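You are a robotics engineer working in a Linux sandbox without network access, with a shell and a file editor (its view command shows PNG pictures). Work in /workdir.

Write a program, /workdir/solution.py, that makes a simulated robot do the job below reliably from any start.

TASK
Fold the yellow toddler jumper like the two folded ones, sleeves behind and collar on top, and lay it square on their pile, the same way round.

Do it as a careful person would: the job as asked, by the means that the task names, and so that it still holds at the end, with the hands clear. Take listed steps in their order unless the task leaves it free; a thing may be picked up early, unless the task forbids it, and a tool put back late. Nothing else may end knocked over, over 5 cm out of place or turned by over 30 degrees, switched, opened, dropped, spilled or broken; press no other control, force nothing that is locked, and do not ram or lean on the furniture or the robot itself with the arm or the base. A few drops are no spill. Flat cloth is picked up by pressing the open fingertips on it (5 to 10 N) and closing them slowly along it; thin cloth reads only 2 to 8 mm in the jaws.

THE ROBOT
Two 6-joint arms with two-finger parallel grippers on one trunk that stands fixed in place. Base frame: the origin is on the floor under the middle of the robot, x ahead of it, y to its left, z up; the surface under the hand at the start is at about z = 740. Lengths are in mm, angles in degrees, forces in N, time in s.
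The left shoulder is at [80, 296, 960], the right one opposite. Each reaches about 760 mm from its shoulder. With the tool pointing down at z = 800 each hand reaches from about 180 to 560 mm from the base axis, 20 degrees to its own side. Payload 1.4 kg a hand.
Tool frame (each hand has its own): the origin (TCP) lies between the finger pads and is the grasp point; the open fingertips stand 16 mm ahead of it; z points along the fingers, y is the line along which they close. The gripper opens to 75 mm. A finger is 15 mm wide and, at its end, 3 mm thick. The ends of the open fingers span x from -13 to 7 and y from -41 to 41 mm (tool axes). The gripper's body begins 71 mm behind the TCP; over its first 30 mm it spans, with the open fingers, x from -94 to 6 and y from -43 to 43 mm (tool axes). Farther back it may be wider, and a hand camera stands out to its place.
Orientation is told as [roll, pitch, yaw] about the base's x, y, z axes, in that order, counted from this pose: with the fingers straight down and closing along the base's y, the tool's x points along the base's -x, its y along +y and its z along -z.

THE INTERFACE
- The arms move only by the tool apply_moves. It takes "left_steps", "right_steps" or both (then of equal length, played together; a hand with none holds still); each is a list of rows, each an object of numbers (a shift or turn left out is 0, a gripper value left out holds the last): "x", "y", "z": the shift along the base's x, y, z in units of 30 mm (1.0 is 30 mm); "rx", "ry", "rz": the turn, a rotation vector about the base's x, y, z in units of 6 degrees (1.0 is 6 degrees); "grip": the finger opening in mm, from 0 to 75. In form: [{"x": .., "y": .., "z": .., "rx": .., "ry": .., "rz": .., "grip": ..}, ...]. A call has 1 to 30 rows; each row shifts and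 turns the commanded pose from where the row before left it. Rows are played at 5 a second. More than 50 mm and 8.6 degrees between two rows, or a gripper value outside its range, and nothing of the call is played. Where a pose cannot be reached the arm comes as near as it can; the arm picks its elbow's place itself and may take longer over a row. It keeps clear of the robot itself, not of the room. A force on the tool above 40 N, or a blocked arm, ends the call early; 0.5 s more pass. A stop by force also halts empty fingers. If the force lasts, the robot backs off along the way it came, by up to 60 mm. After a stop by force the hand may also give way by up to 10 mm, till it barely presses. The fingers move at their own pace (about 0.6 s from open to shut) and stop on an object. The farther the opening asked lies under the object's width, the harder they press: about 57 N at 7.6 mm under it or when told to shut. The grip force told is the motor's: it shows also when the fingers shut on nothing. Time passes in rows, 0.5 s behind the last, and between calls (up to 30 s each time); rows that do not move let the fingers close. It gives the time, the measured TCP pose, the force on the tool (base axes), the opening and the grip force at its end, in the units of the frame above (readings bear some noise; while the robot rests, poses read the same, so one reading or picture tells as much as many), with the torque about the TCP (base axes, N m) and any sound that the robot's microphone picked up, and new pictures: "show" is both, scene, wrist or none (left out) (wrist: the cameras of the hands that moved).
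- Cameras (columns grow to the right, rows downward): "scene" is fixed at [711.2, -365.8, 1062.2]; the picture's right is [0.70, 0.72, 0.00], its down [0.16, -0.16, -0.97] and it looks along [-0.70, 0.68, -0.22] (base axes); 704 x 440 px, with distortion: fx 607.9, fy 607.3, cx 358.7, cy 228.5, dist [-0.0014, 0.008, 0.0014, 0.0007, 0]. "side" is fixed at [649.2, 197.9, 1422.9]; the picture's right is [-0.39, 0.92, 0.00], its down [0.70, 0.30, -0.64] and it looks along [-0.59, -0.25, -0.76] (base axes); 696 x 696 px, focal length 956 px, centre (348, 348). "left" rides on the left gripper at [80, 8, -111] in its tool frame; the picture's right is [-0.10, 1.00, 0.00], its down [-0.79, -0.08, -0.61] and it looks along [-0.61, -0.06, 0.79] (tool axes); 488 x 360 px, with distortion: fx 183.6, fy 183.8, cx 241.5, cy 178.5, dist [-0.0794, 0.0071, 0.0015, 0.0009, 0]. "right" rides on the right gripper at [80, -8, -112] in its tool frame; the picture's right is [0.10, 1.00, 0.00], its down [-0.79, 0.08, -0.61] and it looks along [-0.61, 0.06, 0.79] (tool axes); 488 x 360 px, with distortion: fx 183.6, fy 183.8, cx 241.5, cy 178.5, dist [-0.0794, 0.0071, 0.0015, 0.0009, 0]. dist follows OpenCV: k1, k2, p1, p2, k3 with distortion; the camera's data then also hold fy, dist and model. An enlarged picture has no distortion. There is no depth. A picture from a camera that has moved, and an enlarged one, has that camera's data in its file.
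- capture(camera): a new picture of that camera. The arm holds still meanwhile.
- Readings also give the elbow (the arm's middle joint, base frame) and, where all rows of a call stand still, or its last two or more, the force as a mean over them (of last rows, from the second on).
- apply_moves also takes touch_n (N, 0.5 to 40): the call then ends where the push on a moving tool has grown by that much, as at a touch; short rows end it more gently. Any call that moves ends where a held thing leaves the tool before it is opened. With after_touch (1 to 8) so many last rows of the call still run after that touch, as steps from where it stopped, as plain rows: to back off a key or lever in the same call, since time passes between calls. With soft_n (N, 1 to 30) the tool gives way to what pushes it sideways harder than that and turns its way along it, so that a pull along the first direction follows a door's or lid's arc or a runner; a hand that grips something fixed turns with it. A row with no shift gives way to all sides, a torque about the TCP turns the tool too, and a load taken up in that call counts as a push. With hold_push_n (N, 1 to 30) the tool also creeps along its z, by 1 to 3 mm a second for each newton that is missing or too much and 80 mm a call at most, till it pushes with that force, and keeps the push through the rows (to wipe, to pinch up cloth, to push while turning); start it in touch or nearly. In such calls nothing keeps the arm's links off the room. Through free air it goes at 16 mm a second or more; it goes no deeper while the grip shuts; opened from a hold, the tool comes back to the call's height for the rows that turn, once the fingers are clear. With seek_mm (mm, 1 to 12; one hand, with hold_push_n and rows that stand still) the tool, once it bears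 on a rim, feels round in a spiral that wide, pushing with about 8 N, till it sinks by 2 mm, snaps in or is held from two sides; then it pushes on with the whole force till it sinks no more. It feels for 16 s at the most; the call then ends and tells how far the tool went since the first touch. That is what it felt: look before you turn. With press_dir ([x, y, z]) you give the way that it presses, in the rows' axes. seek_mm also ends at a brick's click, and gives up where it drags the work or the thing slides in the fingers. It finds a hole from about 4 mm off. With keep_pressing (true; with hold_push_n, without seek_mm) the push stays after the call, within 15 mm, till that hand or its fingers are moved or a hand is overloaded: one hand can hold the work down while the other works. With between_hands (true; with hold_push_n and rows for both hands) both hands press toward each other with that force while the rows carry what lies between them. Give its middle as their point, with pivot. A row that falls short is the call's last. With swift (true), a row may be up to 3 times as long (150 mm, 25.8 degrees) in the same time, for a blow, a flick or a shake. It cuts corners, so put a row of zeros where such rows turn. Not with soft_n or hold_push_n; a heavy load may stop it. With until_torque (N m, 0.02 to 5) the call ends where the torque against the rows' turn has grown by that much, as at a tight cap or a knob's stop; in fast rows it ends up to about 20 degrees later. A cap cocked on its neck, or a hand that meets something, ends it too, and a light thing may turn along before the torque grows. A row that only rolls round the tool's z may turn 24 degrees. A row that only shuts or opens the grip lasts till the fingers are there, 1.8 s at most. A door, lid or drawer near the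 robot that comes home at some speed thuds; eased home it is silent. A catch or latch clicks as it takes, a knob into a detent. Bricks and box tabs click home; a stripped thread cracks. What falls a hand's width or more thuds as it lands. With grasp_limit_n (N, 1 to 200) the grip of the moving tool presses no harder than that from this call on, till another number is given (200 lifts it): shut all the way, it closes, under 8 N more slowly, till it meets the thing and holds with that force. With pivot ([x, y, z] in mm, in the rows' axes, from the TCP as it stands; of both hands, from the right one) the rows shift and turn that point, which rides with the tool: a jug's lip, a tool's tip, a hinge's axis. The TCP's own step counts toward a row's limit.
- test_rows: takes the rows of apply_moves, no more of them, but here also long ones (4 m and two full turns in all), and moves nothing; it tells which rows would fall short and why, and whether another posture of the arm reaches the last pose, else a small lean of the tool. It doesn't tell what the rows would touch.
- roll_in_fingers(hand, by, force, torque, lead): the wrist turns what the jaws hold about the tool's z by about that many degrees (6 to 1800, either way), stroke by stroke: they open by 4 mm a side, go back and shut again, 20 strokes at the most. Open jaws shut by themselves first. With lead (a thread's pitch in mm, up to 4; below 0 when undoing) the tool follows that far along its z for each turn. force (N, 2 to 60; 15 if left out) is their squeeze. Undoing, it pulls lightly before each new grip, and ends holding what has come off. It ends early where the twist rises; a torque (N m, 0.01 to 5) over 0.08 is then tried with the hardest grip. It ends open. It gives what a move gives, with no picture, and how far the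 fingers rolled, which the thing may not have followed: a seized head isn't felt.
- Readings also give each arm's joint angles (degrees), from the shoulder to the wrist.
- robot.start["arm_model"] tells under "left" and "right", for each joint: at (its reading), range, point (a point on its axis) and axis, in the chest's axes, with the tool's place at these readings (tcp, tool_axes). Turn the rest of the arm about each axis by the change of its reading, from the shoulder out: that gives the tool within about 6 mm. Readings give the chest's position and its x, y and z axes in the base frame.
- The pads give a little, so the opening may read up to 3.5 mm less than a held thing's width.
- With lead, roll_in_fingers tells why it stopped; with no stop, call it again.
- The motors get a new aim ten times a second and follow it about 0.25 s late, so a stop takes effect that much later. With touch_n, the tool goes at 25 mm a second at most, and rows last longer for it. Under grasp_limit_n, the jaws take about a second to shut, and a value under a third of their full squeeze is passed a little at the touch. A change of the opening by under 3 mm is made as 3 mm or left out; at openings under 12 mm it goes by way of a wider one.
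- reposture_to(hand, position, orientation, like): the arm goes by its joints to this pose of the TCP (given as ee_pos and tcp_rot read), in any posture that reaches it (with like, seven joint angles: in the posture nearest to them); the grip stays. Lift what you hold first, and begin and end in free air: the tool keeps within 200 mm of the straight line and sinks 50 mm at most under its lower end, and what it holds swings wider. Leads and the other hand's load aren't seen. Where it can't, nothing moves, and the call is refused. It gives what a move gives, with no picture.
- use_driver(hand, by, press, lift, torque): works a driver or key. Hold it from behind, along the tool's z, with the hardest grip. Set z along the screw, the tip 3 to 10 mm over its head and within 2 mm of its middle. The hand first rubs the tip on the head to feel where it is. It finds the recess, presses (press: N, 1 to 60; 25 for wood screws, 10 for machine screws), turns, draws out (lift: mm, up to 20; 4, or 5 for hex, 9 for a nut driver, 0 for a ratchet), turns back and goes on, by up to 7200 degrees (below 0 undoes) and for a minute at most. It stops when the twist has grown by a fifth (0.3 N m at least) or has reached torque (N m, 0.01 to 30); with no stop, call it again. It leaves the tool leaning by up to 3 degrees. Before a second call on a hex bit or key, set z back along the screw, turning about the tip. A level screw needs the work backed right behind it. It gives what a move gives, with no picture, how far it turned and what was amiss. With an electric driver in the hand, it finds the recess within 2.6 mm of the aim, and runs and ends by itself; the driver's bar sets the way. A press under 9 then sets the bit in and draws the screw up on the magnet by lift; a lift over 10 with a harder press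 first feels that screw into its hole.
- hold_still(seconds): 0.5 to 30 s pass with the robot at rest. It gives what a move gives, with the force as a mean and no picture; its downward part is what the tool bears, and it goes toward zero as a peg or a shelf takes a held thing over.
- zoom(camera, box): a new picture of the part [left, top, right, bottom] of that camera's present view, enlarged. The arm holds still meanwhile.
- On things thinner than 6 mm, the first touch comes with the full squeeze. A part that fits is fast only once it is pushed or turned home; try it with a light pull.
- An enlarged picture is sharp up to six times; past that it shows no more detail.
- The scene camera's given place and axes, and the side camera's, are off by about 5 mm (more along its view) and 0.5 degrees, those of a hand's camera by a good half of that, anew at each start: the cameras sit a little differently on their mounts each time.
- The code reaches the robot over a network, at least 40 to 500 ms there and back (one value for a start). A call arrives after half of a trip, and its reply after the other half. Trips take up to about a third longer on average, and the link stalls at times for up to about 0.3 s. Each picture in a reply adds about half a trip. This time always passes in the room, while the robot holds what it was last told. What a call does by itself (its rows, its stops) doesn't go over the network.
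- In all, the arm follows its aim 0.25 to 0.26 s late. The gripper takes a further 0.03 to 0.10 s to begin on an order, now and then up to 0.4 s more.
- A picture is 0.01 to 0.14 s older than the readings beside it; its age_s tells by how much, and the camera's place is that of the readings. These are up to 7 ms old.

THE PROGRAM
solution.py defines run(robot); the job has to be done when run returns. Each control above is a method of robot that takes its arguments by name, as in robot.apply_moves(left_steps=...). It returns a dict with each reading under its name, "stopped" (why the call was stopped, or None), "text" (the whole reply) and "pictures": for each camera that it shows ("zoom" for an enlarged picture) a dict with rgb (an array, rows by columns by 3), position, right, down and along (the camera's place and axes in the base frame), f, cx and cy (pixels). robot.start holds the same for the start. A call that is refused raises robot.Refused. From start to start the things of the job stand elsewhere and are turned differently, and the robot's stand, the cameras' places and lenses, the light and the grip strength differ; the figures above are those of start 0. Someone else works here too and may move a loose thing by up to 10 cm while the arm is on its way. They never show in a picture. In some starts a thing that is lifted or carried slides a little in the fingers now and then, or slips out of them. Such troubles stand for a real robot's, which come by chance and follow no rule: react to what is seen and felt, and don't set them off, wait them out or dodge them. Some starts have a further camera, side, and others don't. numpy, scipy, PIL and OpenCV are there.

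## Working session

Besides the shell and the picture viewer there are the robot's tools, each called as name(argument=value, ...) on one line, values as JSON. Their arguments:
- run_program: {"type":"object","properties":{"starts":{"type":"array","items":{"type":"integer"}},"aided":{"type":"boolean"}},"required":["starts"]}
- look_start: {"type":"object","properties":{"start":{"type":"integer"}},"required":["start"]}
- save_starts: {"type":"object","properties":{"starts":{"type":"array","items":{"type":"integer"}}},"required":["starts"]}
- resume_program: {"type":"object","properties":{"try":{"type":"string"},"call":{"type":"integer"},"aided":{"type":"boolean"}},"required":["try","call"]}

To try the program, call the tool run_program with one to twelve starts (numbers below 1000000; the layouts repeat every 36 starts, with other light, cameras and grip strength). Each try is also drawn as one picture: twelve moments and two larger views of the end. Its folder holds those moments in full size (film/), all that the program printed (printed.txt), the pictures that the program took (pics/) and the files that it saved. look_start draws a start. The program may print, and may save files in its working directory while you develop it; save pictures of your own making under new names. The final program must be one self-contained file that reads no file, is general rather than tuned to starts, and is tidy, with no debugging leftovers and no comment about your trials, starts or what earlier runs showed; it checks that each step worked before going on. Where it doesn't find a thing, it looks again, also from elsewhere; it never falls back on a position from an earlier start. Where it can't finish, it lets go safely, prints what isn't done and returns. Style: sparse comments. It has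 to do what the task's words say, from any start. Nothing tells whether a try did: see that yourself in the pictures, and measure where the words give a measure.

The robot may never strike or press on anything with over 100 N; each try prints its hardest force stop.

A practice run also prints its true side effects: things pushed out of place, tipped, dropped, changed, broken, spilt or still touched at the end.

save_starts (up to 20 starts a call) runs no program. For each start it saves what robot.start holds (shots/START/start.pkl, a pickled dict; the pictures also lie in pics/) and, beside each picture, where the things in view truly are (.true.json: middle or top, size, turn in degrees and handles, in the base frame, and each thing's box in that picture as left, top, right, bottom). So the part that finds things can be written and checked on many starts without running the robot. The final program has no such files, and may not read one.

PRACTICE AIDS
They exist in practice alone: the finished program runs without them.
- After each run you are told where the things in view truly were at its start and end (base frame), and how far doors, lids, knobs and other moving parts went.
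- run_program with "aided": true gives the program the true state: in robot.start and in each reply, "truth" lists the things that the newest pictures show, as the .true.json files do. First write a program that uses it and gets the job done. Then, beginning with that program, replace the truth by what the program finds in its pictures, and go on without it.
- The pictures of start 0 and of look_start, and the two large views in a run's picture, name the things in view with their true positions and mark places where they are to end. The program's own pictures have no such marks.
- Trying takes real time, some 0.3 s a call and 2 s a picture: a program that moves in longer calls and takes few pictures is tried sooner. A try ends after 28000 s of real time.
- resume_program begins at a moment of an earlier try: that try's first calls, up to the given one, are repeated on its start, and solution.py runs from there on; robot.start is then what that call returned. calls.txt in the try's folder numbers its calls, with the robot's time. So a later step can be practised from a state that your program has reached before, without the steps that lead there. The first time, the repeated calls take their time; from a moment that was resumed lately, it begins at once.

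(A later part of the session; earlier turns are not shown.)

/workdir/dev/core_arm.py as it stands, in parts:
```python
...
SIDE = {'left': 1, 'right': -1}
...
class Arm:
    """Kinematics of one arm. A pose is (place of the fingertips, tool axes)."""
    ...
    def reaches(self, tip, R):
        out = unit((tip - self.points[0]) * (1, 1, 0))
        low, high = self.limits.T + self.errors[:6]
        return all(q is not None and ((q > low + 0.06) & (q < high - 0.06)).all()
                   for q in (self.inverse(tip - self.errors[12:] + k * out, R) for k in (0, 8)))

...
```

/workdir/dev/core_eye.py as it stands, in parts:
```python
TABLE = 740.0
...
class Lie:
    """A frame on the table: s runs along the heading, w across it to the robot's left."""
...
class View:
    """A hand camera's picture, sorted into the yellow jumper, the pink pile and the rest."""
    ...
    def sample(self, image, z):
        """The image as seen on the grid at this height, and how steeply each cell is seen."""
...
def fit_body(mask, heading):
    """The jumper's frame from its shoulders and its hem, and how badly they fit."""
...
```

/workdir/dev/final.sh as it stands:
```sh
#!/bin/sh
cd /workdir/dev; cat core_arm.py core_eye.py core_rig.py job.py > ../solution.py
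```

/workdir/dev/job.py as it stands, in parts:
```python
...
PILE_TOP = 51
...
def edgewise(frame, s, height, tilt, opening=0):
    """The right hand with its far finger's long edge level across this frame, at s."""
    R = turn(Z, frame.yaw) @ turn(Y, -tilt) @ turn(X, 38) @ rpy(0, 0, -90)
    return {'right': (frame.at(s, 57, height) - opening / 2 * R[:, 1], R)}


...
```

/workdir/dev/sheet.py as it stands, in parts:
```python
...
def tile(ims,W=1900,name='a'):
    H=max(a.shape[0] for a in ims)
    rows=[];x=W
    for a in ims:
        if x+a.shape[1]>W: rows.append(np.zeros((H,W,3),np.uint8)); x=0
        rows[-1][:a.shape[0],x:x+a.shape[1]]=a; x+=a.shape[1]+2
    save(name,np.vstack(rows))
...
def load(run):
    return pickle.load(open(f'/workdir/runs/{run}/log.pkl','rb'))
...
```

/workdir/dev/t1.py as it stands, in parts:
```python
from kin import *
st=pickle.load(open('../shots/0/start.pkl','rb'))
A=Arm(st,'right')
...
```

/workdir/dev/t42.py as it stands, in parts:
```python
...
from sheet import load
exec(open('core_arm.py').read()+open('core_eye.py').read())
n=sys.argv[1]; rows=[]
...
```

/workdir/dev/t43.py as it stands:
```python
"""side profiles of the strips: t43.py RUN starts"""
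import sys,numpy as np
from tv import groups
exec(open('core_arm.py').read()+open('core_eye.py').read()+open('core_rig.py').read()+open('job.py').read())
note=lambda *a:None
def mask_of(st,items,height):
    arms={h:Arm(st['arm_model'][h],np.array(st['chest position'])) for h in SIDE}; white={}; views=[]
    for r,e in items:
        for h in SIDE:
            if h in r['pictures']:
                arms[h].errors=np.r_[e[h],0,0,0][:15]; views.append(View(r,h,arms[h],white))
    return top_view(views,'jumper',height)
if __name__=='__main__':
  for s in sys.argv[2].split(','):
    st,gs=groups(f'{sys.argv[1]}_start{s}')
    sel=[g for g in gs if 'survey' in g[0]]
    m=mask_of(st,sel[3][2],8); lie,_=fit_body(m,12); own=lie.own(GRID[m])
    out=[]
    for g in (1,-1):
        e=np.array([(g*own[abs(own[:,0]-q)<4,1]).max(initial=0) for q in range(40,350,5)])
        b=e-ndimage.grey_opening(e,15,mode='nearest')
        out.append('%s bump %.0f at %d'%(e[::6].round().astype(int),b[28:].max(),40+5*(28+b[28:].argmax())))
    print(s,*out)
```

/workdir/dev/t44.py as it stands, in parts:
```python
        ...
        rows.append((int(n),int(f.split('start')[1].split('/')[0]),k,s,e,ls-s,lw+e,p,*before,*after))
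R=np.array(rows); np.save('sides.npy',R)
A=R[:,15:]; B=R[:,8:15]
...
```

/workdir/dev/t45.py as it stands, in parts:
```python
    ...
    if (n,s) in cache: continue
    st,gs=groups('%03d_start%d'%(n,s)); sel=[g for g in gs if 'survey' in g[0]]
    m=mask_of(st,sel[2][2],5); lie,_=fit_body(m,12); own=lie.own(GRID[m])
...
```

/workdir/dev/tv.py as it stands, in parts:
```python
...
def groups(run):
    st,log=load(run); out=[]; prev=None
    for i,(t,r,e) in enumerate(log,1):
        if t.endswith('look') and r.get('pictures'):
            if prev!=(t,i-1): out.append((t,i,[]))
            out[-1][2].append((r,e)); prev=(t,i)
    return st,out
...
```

View /workdir/v/a.png

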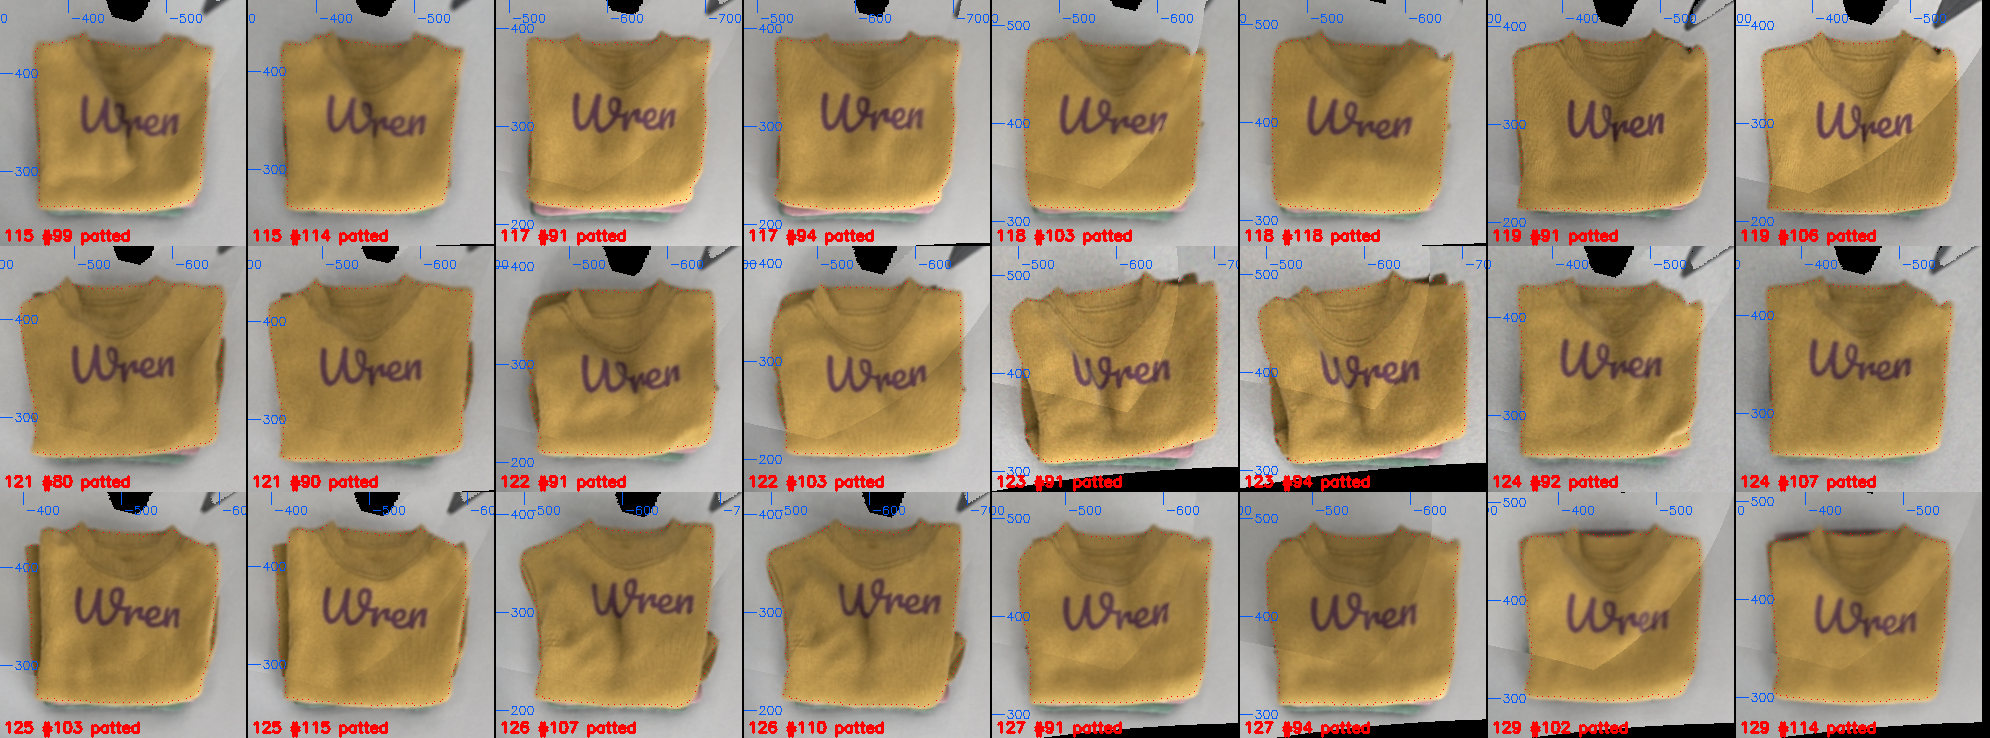

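```bash
cd /workdir/dev && cat > t47.py <<'E'
"""close-ups of sleeves after the flip with the pinch marked: t47.py run:start:side ..."""
import sys,numpy as np
from t43 import *
from sheet import tile,label
R=np.load('sides.npy'); ims=[]
for a in sys.argv[1:]:
    n,s,k=map(int,a.split(':')); r=R[(R[:,0]==n)&(R[:,1]==s)&(R[:,2]==k)][0]
    st,gs=groups('%03d_start%d'%(n,s)); sel=[g for g in gs if 'survey' in g[0]]
    m=mask_of(st,sel[2][2],5); lie,_=fit_body(m,12); g=1-2*k
    arms={h:Arm(st['arm_model'][h],np.array(st['chest position'])) for h in SIDE}; white={}
    S,W=np.meshgrid(np.arange(20,350,1.0),np.arange(90,232,1.0),indexing='ij')
    import t43; G=t43.GRID; t43.GRID=lie.origin+np.dstack([S,g*W])@lie.axes
    acc=np.zeros(S.shape+(3,)); best=np.zeros(S.shape)
    for q,e in sel[2][2]:
        h=list(SIDE)[k]; arms[h].errors=e[h]; v=View(q,h,arms[h],white)
        seen,steep=v.sample(np.dstack([q['pictures'][h]['rgb']/white[h]*215,v.known|ndimage.binary_closing(v.known,iterations=4)]),TABLE+5); w=(seen[...,3]>0.99)*steep
        acc[w>best]=seen[...,:3][w>best]; best=np.maximum(best,w)
    t43.GRID=G; im=np.clip(acc,0,255).astype(np.uint8)
    for w in (r[4]-27,r[4]+5): cv2.line(im,(int(w-90),int(r[3]-27)),(int(w-90),int(r[3]-13)),(0,0,255),1)
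    cv2.putText(im,a,(2,12),0,0.45,(255,0,0),1); cv2.putText(im,'p%.1f %d %d %d'%(r[7],r[15:17].mean(),r[17:19].mean(),r[20:].mean()),(2,325),0,0.45,(255,0,0),1); ims.append(im)
tile(ims,1880)
E
python3 t44.py 028,029,030,031,032 >/dev/null; python3 t47.py 32:126:0 32:126:1 32:122:0 32:123:1 32:119:1 32:121:0 31:111:0 29:94:0 29:90:1 28:42:1 28:36:0 30:103:1 31:171:0  32:124:0 32:124:1 32:118:0 32:115:1 32:123:0 32:127:0 32:117:1 32:129:0 30:96:0 30:102:1 30:98:0 31:109:1 31:110:1
```

```text
(no output)
```

View /workdir/v/a.png

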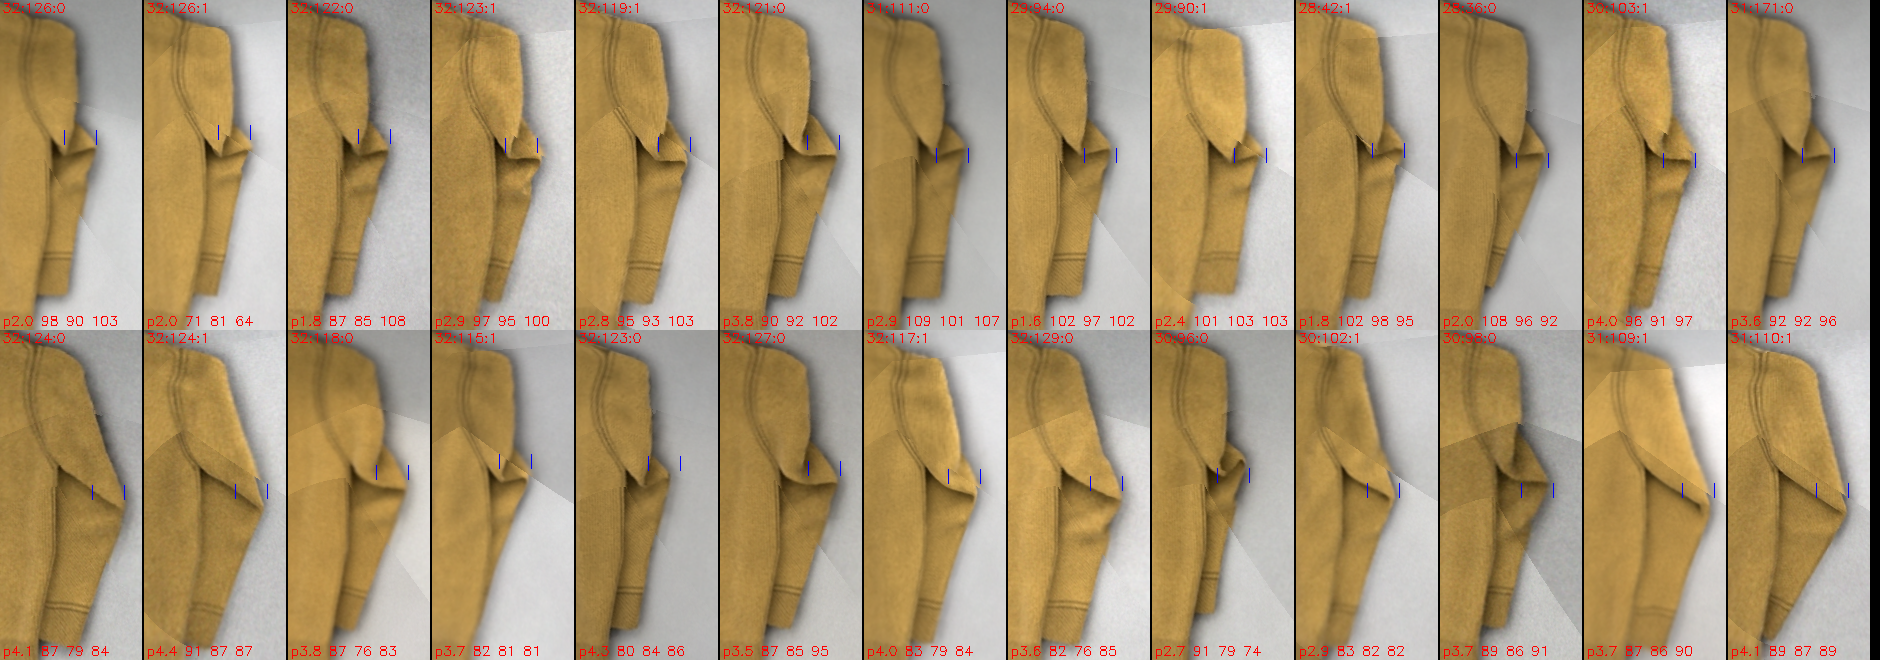

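View /workdir/v/c.png

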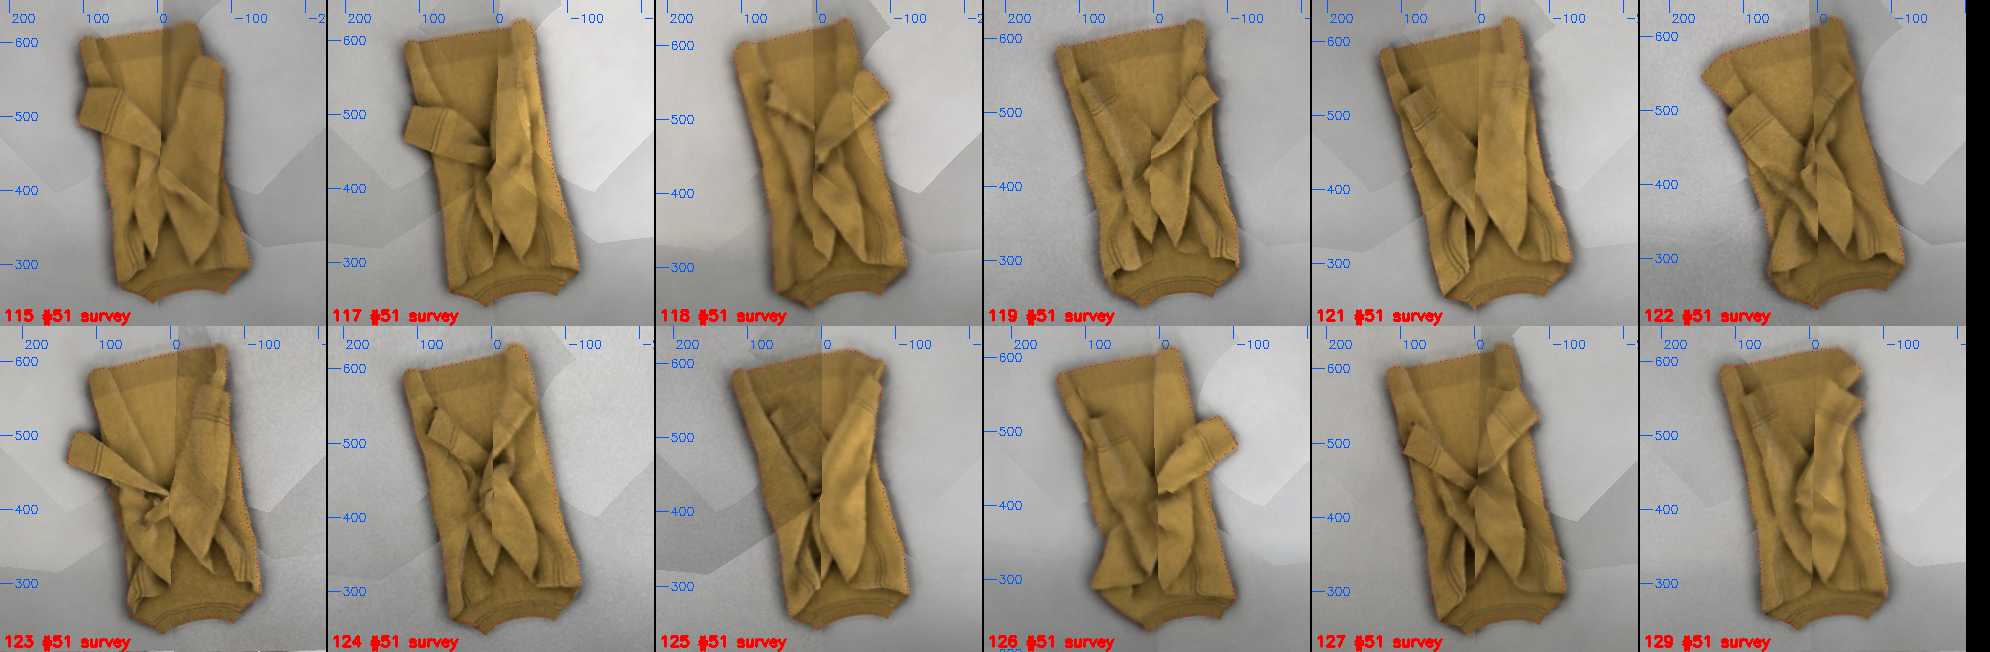

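```bash
cd /workdir/dev && python3 t45.py >/dev/null; cat > t48.py <<'E'
import numpy as np,pickle,re
R=np.load('sides.npy'); O=np.load('corner.npy'); cache=pickle.load(open('corner.pkl','rb')); S=np.arange(0,360,2)
rows=[]
for r,o in zip(R,O):
    n,s,k=map(int,r[:3]); e=cache[n,s][1][k]; sc,ec=o[8],o[9]
    a=60; chord=np.interp(S,(a,sc),(e[a//2],ec)); m=(S>a)&(S<sc); dent=(chord-e)[m].max()
    txt=open('../runs/%03d_start%d/log.txt'%(n,s)).read(); v=re.search(r"'half': (\d+).*?'angle': ([\d.]+), 'top': \((\d+), (\d+)\)",txt)
    var=v.groups() if v else ('130','25','40','148')
    cuff=bool(re.search('NOTE cuff '+('left','right')[k],txt))
    rows.append((var,n,s,k,dent,o,cuff,e[65]))
from collections import defaultdict
D=defaultdict(list)
for x in rows: D[x[0]].append(x)
for v,xs in sorted(D.items()):
    print(v,len(xs),'L',sorted(int(x[4]) for x in xs if x[3]==0),'R',sorted(int(x[4]) for x in xs if x[3]==1),'cuffs',sum(x[6] for x in xs))
print('dent e130 | run start side s edge shift last pinch s_corner e_corner s-s_corner shoulder waist hem')
for x in sorted(rows,key=lambda x:-x[4])[:36]: print('%3.0f %3.0f |'%(x[4],x[7]),' '.join('%4.1f'%v if i==7 else '%4.0f'%v for i,v in enumerate(x[5])))
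for lo,hi in ((-9,2),(2,5),(5,9),(9,30)):
    A=np.array([x[5] for x in rows if lo<=x[4]<hi]); print(lo,hi,len(A),A[:,11:].mean(0).round(1),A[:,11:].std(0).round(1))
E
python3 t48.py
```

```text
('127', '25', '40', '148') 8 L [3, 5, 12, 14] R [2, 3, 3, 5] cuffs 0
('130', '25', '40', '148') 66 L [1, 1, 2, 2, 2, 2, 3, 3, 3, 4, 4, 4, 4, 5, 5, 5, 6, 6, 7, 8, 8, 9, 11, 11, 12, 12, 12, 12, 12, 12, 13, 13, 14] R [0, 0, 1, 1, 1, 1, 1, 2, 2, 2, 2, 3, 3, 3, 4, 4, 4, 4, 5, 5, 5, 5, 6, 6, 6, 9, 9, 9, 10, 10, 11, 12, 12] cuffs 19
('132', '23', '43', '154') 14 L [2, 5, 6, 9, 9, 11, 14] R [0, 1, 1, 2, 2, 4, 5] cuffs 5
('134', '24.5', '42', '152') 8 L [2, 5, 9, 13] R [2, 2, 5, 13] cuffs 1
('134', '27', '38', '143') 4 L [4, 9] R [2, 3] cuffs 1
('138', '24', '44', '156') 12 L [4, 4, 9, 9, 10, 11] R [3, 3, 5, 6, 8, 8] cuffs 0
('142', '24', '46', '160') 8 L [0, 1, 3, 11] R [1, 2, 5, 11] cuffs 0
dent e130 | run start side s edge shift last pinch s_corner e_corner s-s_corner shoulder waist hem
 15 184 |   30  104    0  170  206  -14  183  3.8  168  206    2   90   84   96
 14 174 |   30   98    0  180  198  -14  183  3.7  173  196    7   90   86   91
 14 181 |   32  121    0  162  204  -15  184  3.8  175  206  -13   90   92  102
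 14 176 |   29   94    1  175  193  -10  187  3.9  171  196    4   98   92   92
 14 168 |   29   94    0  175  193  -10  187  1.6  172  191    3  102   97  102
 13 171 |   31  171    0  175  191  -12  186  3.6  176  191   -1   92   92   96
 13 165 |   32  126    0  157  181  -15  184  2.0  170  184  -13   98   90  103
 13 165 |   32  123    0  153  189  -15  184  4.3  170  182  -17   80   84   86
 13 179 |   32  123    1  165  190  -15  184  2.9  177  199  -12   98   96  100
 13 169 |   32  122    0  156  187  -15  184  1.8  169  188  -13   88   86  108
 13 182 |   32  127    0  158  205  -15  184  3.5  173  205  -15   87   86   95
 12 175 |   28   36    0  180  193   -5  183  2.0  173  193    7  108   96   92
 12 178 |   32  126    1  152  191  -15  184  2.0  166  195  -14   72   81   64
 12 175 |   28   38    0  180  197   -5  183  3.6  185  198   -5   92   87   94
 12 168 |   30   96    0  165  182  -20  183  2.7  157  182    8   92   79   74
 12 180 |   31  139    0  175  204  -12  186  3.7  175  204    0   86   84   98
 12 181 |   30  105    0  180  201  -14  183  4.2  172  201    8   86   74   80
 12 180 |   29   89    0  180  205  -10  187  2.9  184  205   -4   86   85   92
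 12 176 |   28   42    1  170  193   -5  183  1.8  170  196    0  102   98   96
 11 184 |   32  118    0  162  205  -15  184  3.8  176  207  -14   87   76   83
 11 184 |   29   91    0  180  210  -10  187  3.4  186  210   -6   95   86   94
 11 168 |   31  111    0  175  189  -12  186  2.9  173  189    2  110  101  108
 11 183 |   29   90    1  175  199  -10  187  2.4  173  199    2  101  103  103
 11 182 |   31  112    1  180  204  -12  186  4.0  180  203    0   88   90   95
 11 187 |   29   93    0  180  210  -10  187  3.7  186  211   -6   87   90   98
 10 181 |   32  119    1  164  199  -15  184  2.8  178  201  -14   96   93  104
 10 171 |   32  115    1  151  184  -15  184  3.7  163  186  -12   82   82   81
 10 177 |   30   97    0  180  199  -14  183  4.6  179  199    1   87   77   86
 10 193 |   28   39    0  180  212   -5  183  3.4  182  214   -2   88   86  100
  9 177 |   30  103    1  180  196  -12  183  4.0  176  197    4   96   92   97
  9 185 |   30  106    0  180  202  -14  183  4.3  182  206   -2   83   77   78
  9 182 |   29   84    0  180  203  -10  187  4.1  184  203   -4   90   86   92
  9 195 |   29   87    0  180  217  -10  187  3.9  185  217   -5   84   82  100
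  9 191 |   29   86    0  180  207  -10  187  3.5  183  207   -3   86   76   84
  9 181 |   28   47    1  180  197   -5  183  3.8  181  198   -1   96   96   97
  9 183 |   28   43    0  180  206   -5  183  3.7  180  206    0   84   82   94
-9 2 15 [87.5 85.6 92.5] [2.4 2.6 4.3]
2 5 42 [85.7 82.8 90.2] [3.8 3.6 5.3]
5 9 27 [87.  83.5 88.7] [2.7 4.1 6.3]
9 30 36 [91.  87.3 93.2] [7.7 7.3 9.4]
```

```bash
cd /workdir/dev && cat > t49.py <<'E'
import pickle,numpy as np
exec(open('core_arm.py').read()+open('core_eye.py').read()+open('core_rig.py').read()+open('job.py').read())
st=pickle.load(open('../shots/0/start.pkl','rb')); arm=Arm(st['arm_model']['right'],np.array(st['chest position']))
print(np.degrees(arm.limits).round())
for px in (302,352,402):
  for py in (-454,-504,-554,-604):
    out=[]
    for s,w in ((32,-25),(32,25),(-30,25),(-30,-25)):
        o=[]
        for twist in (0,-20,-40,-55):
            f=Lie(px+s,py+w,twist)
            o.append(next((t for t in range(0,50,4) if all(arm.reaches(*edgewise(f,25,PILE_TOP+z,t,50)['right']) for z in (0,60))),99))
        out.append(o)
    print(px,py,out)
E
python3 t49.py; grep -h "^test" ../runs/032_start119/log.txt | cut -c1-130 | tail -7
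```

```text
[[-148.  173.]
 [ -88.  118.]
 [   2.  175.]
 [ -88.   88.]
 [   2.  178.]
 [-118.  118.]]
302 -454 [[0, 0, 0, 0], [0, 0, 0, 0], [0, 0, 0, 0], [0, 0, 0, 0]]
302 -504 [[4, 0, 0, 0], [0, 0, 0, 0], [0, 0, 0, 0], [0, 0, 0, 0]]
302 -554 [[20, 0, 0, 0], [4, 0, 0, 0], [0, 0, 0, 0], [12, 0, 0, 0]]
302 -604 [[99, 12, 0, 0], [20, 0, 0, 0], [12, 0, 0, 0], [99, 8, 0, 0]]
352 -454 [[0, 0, 0, 0], [0, 0, 0, 20], [0, 0, 0, 0], [0, 0, 0, 0]]
352 -504 [[8, 0, 0, 0], [0, 0, 0, 0], [0, 0, 0, 0], [4, 0, 0, 0]]
352 -554 [[24, 4, 0, 0], [8, 0, 0, 0], [4, 0, 0, 0], [16, 0, 0, 0]]
352 -604 [[99, 16, 0, 0], [24, 4, 0, 0], [16, 0, 0, 0], [99, 12, 0, 0]]
402 -454 [[4, 0, 0, 0], [0, 0, 0, 40], [0, 0, 0, 0], [0, 0, 0, 0]]
402 -504 [[16, 0, 0, 0], [4, 0, 0, 0], [0, 0, 0, 0], [8, 0, 0, 0]]
402 -554 [[32, 8, 0, 0], [16, 0, 0, 0], [8, 0, 0, 0], [24, 4, 0, 0]]
402 -604 [[99, 20, 4, 0], [32, 8, 0, 0], [24, 4, 0, 0], [99, 16, 0, 0]]
test every row is in reach
test every row is in reach
test every row is in reach
test every row is in reach
test every row is in reach
test every row is in reach
test every row is in reach
```

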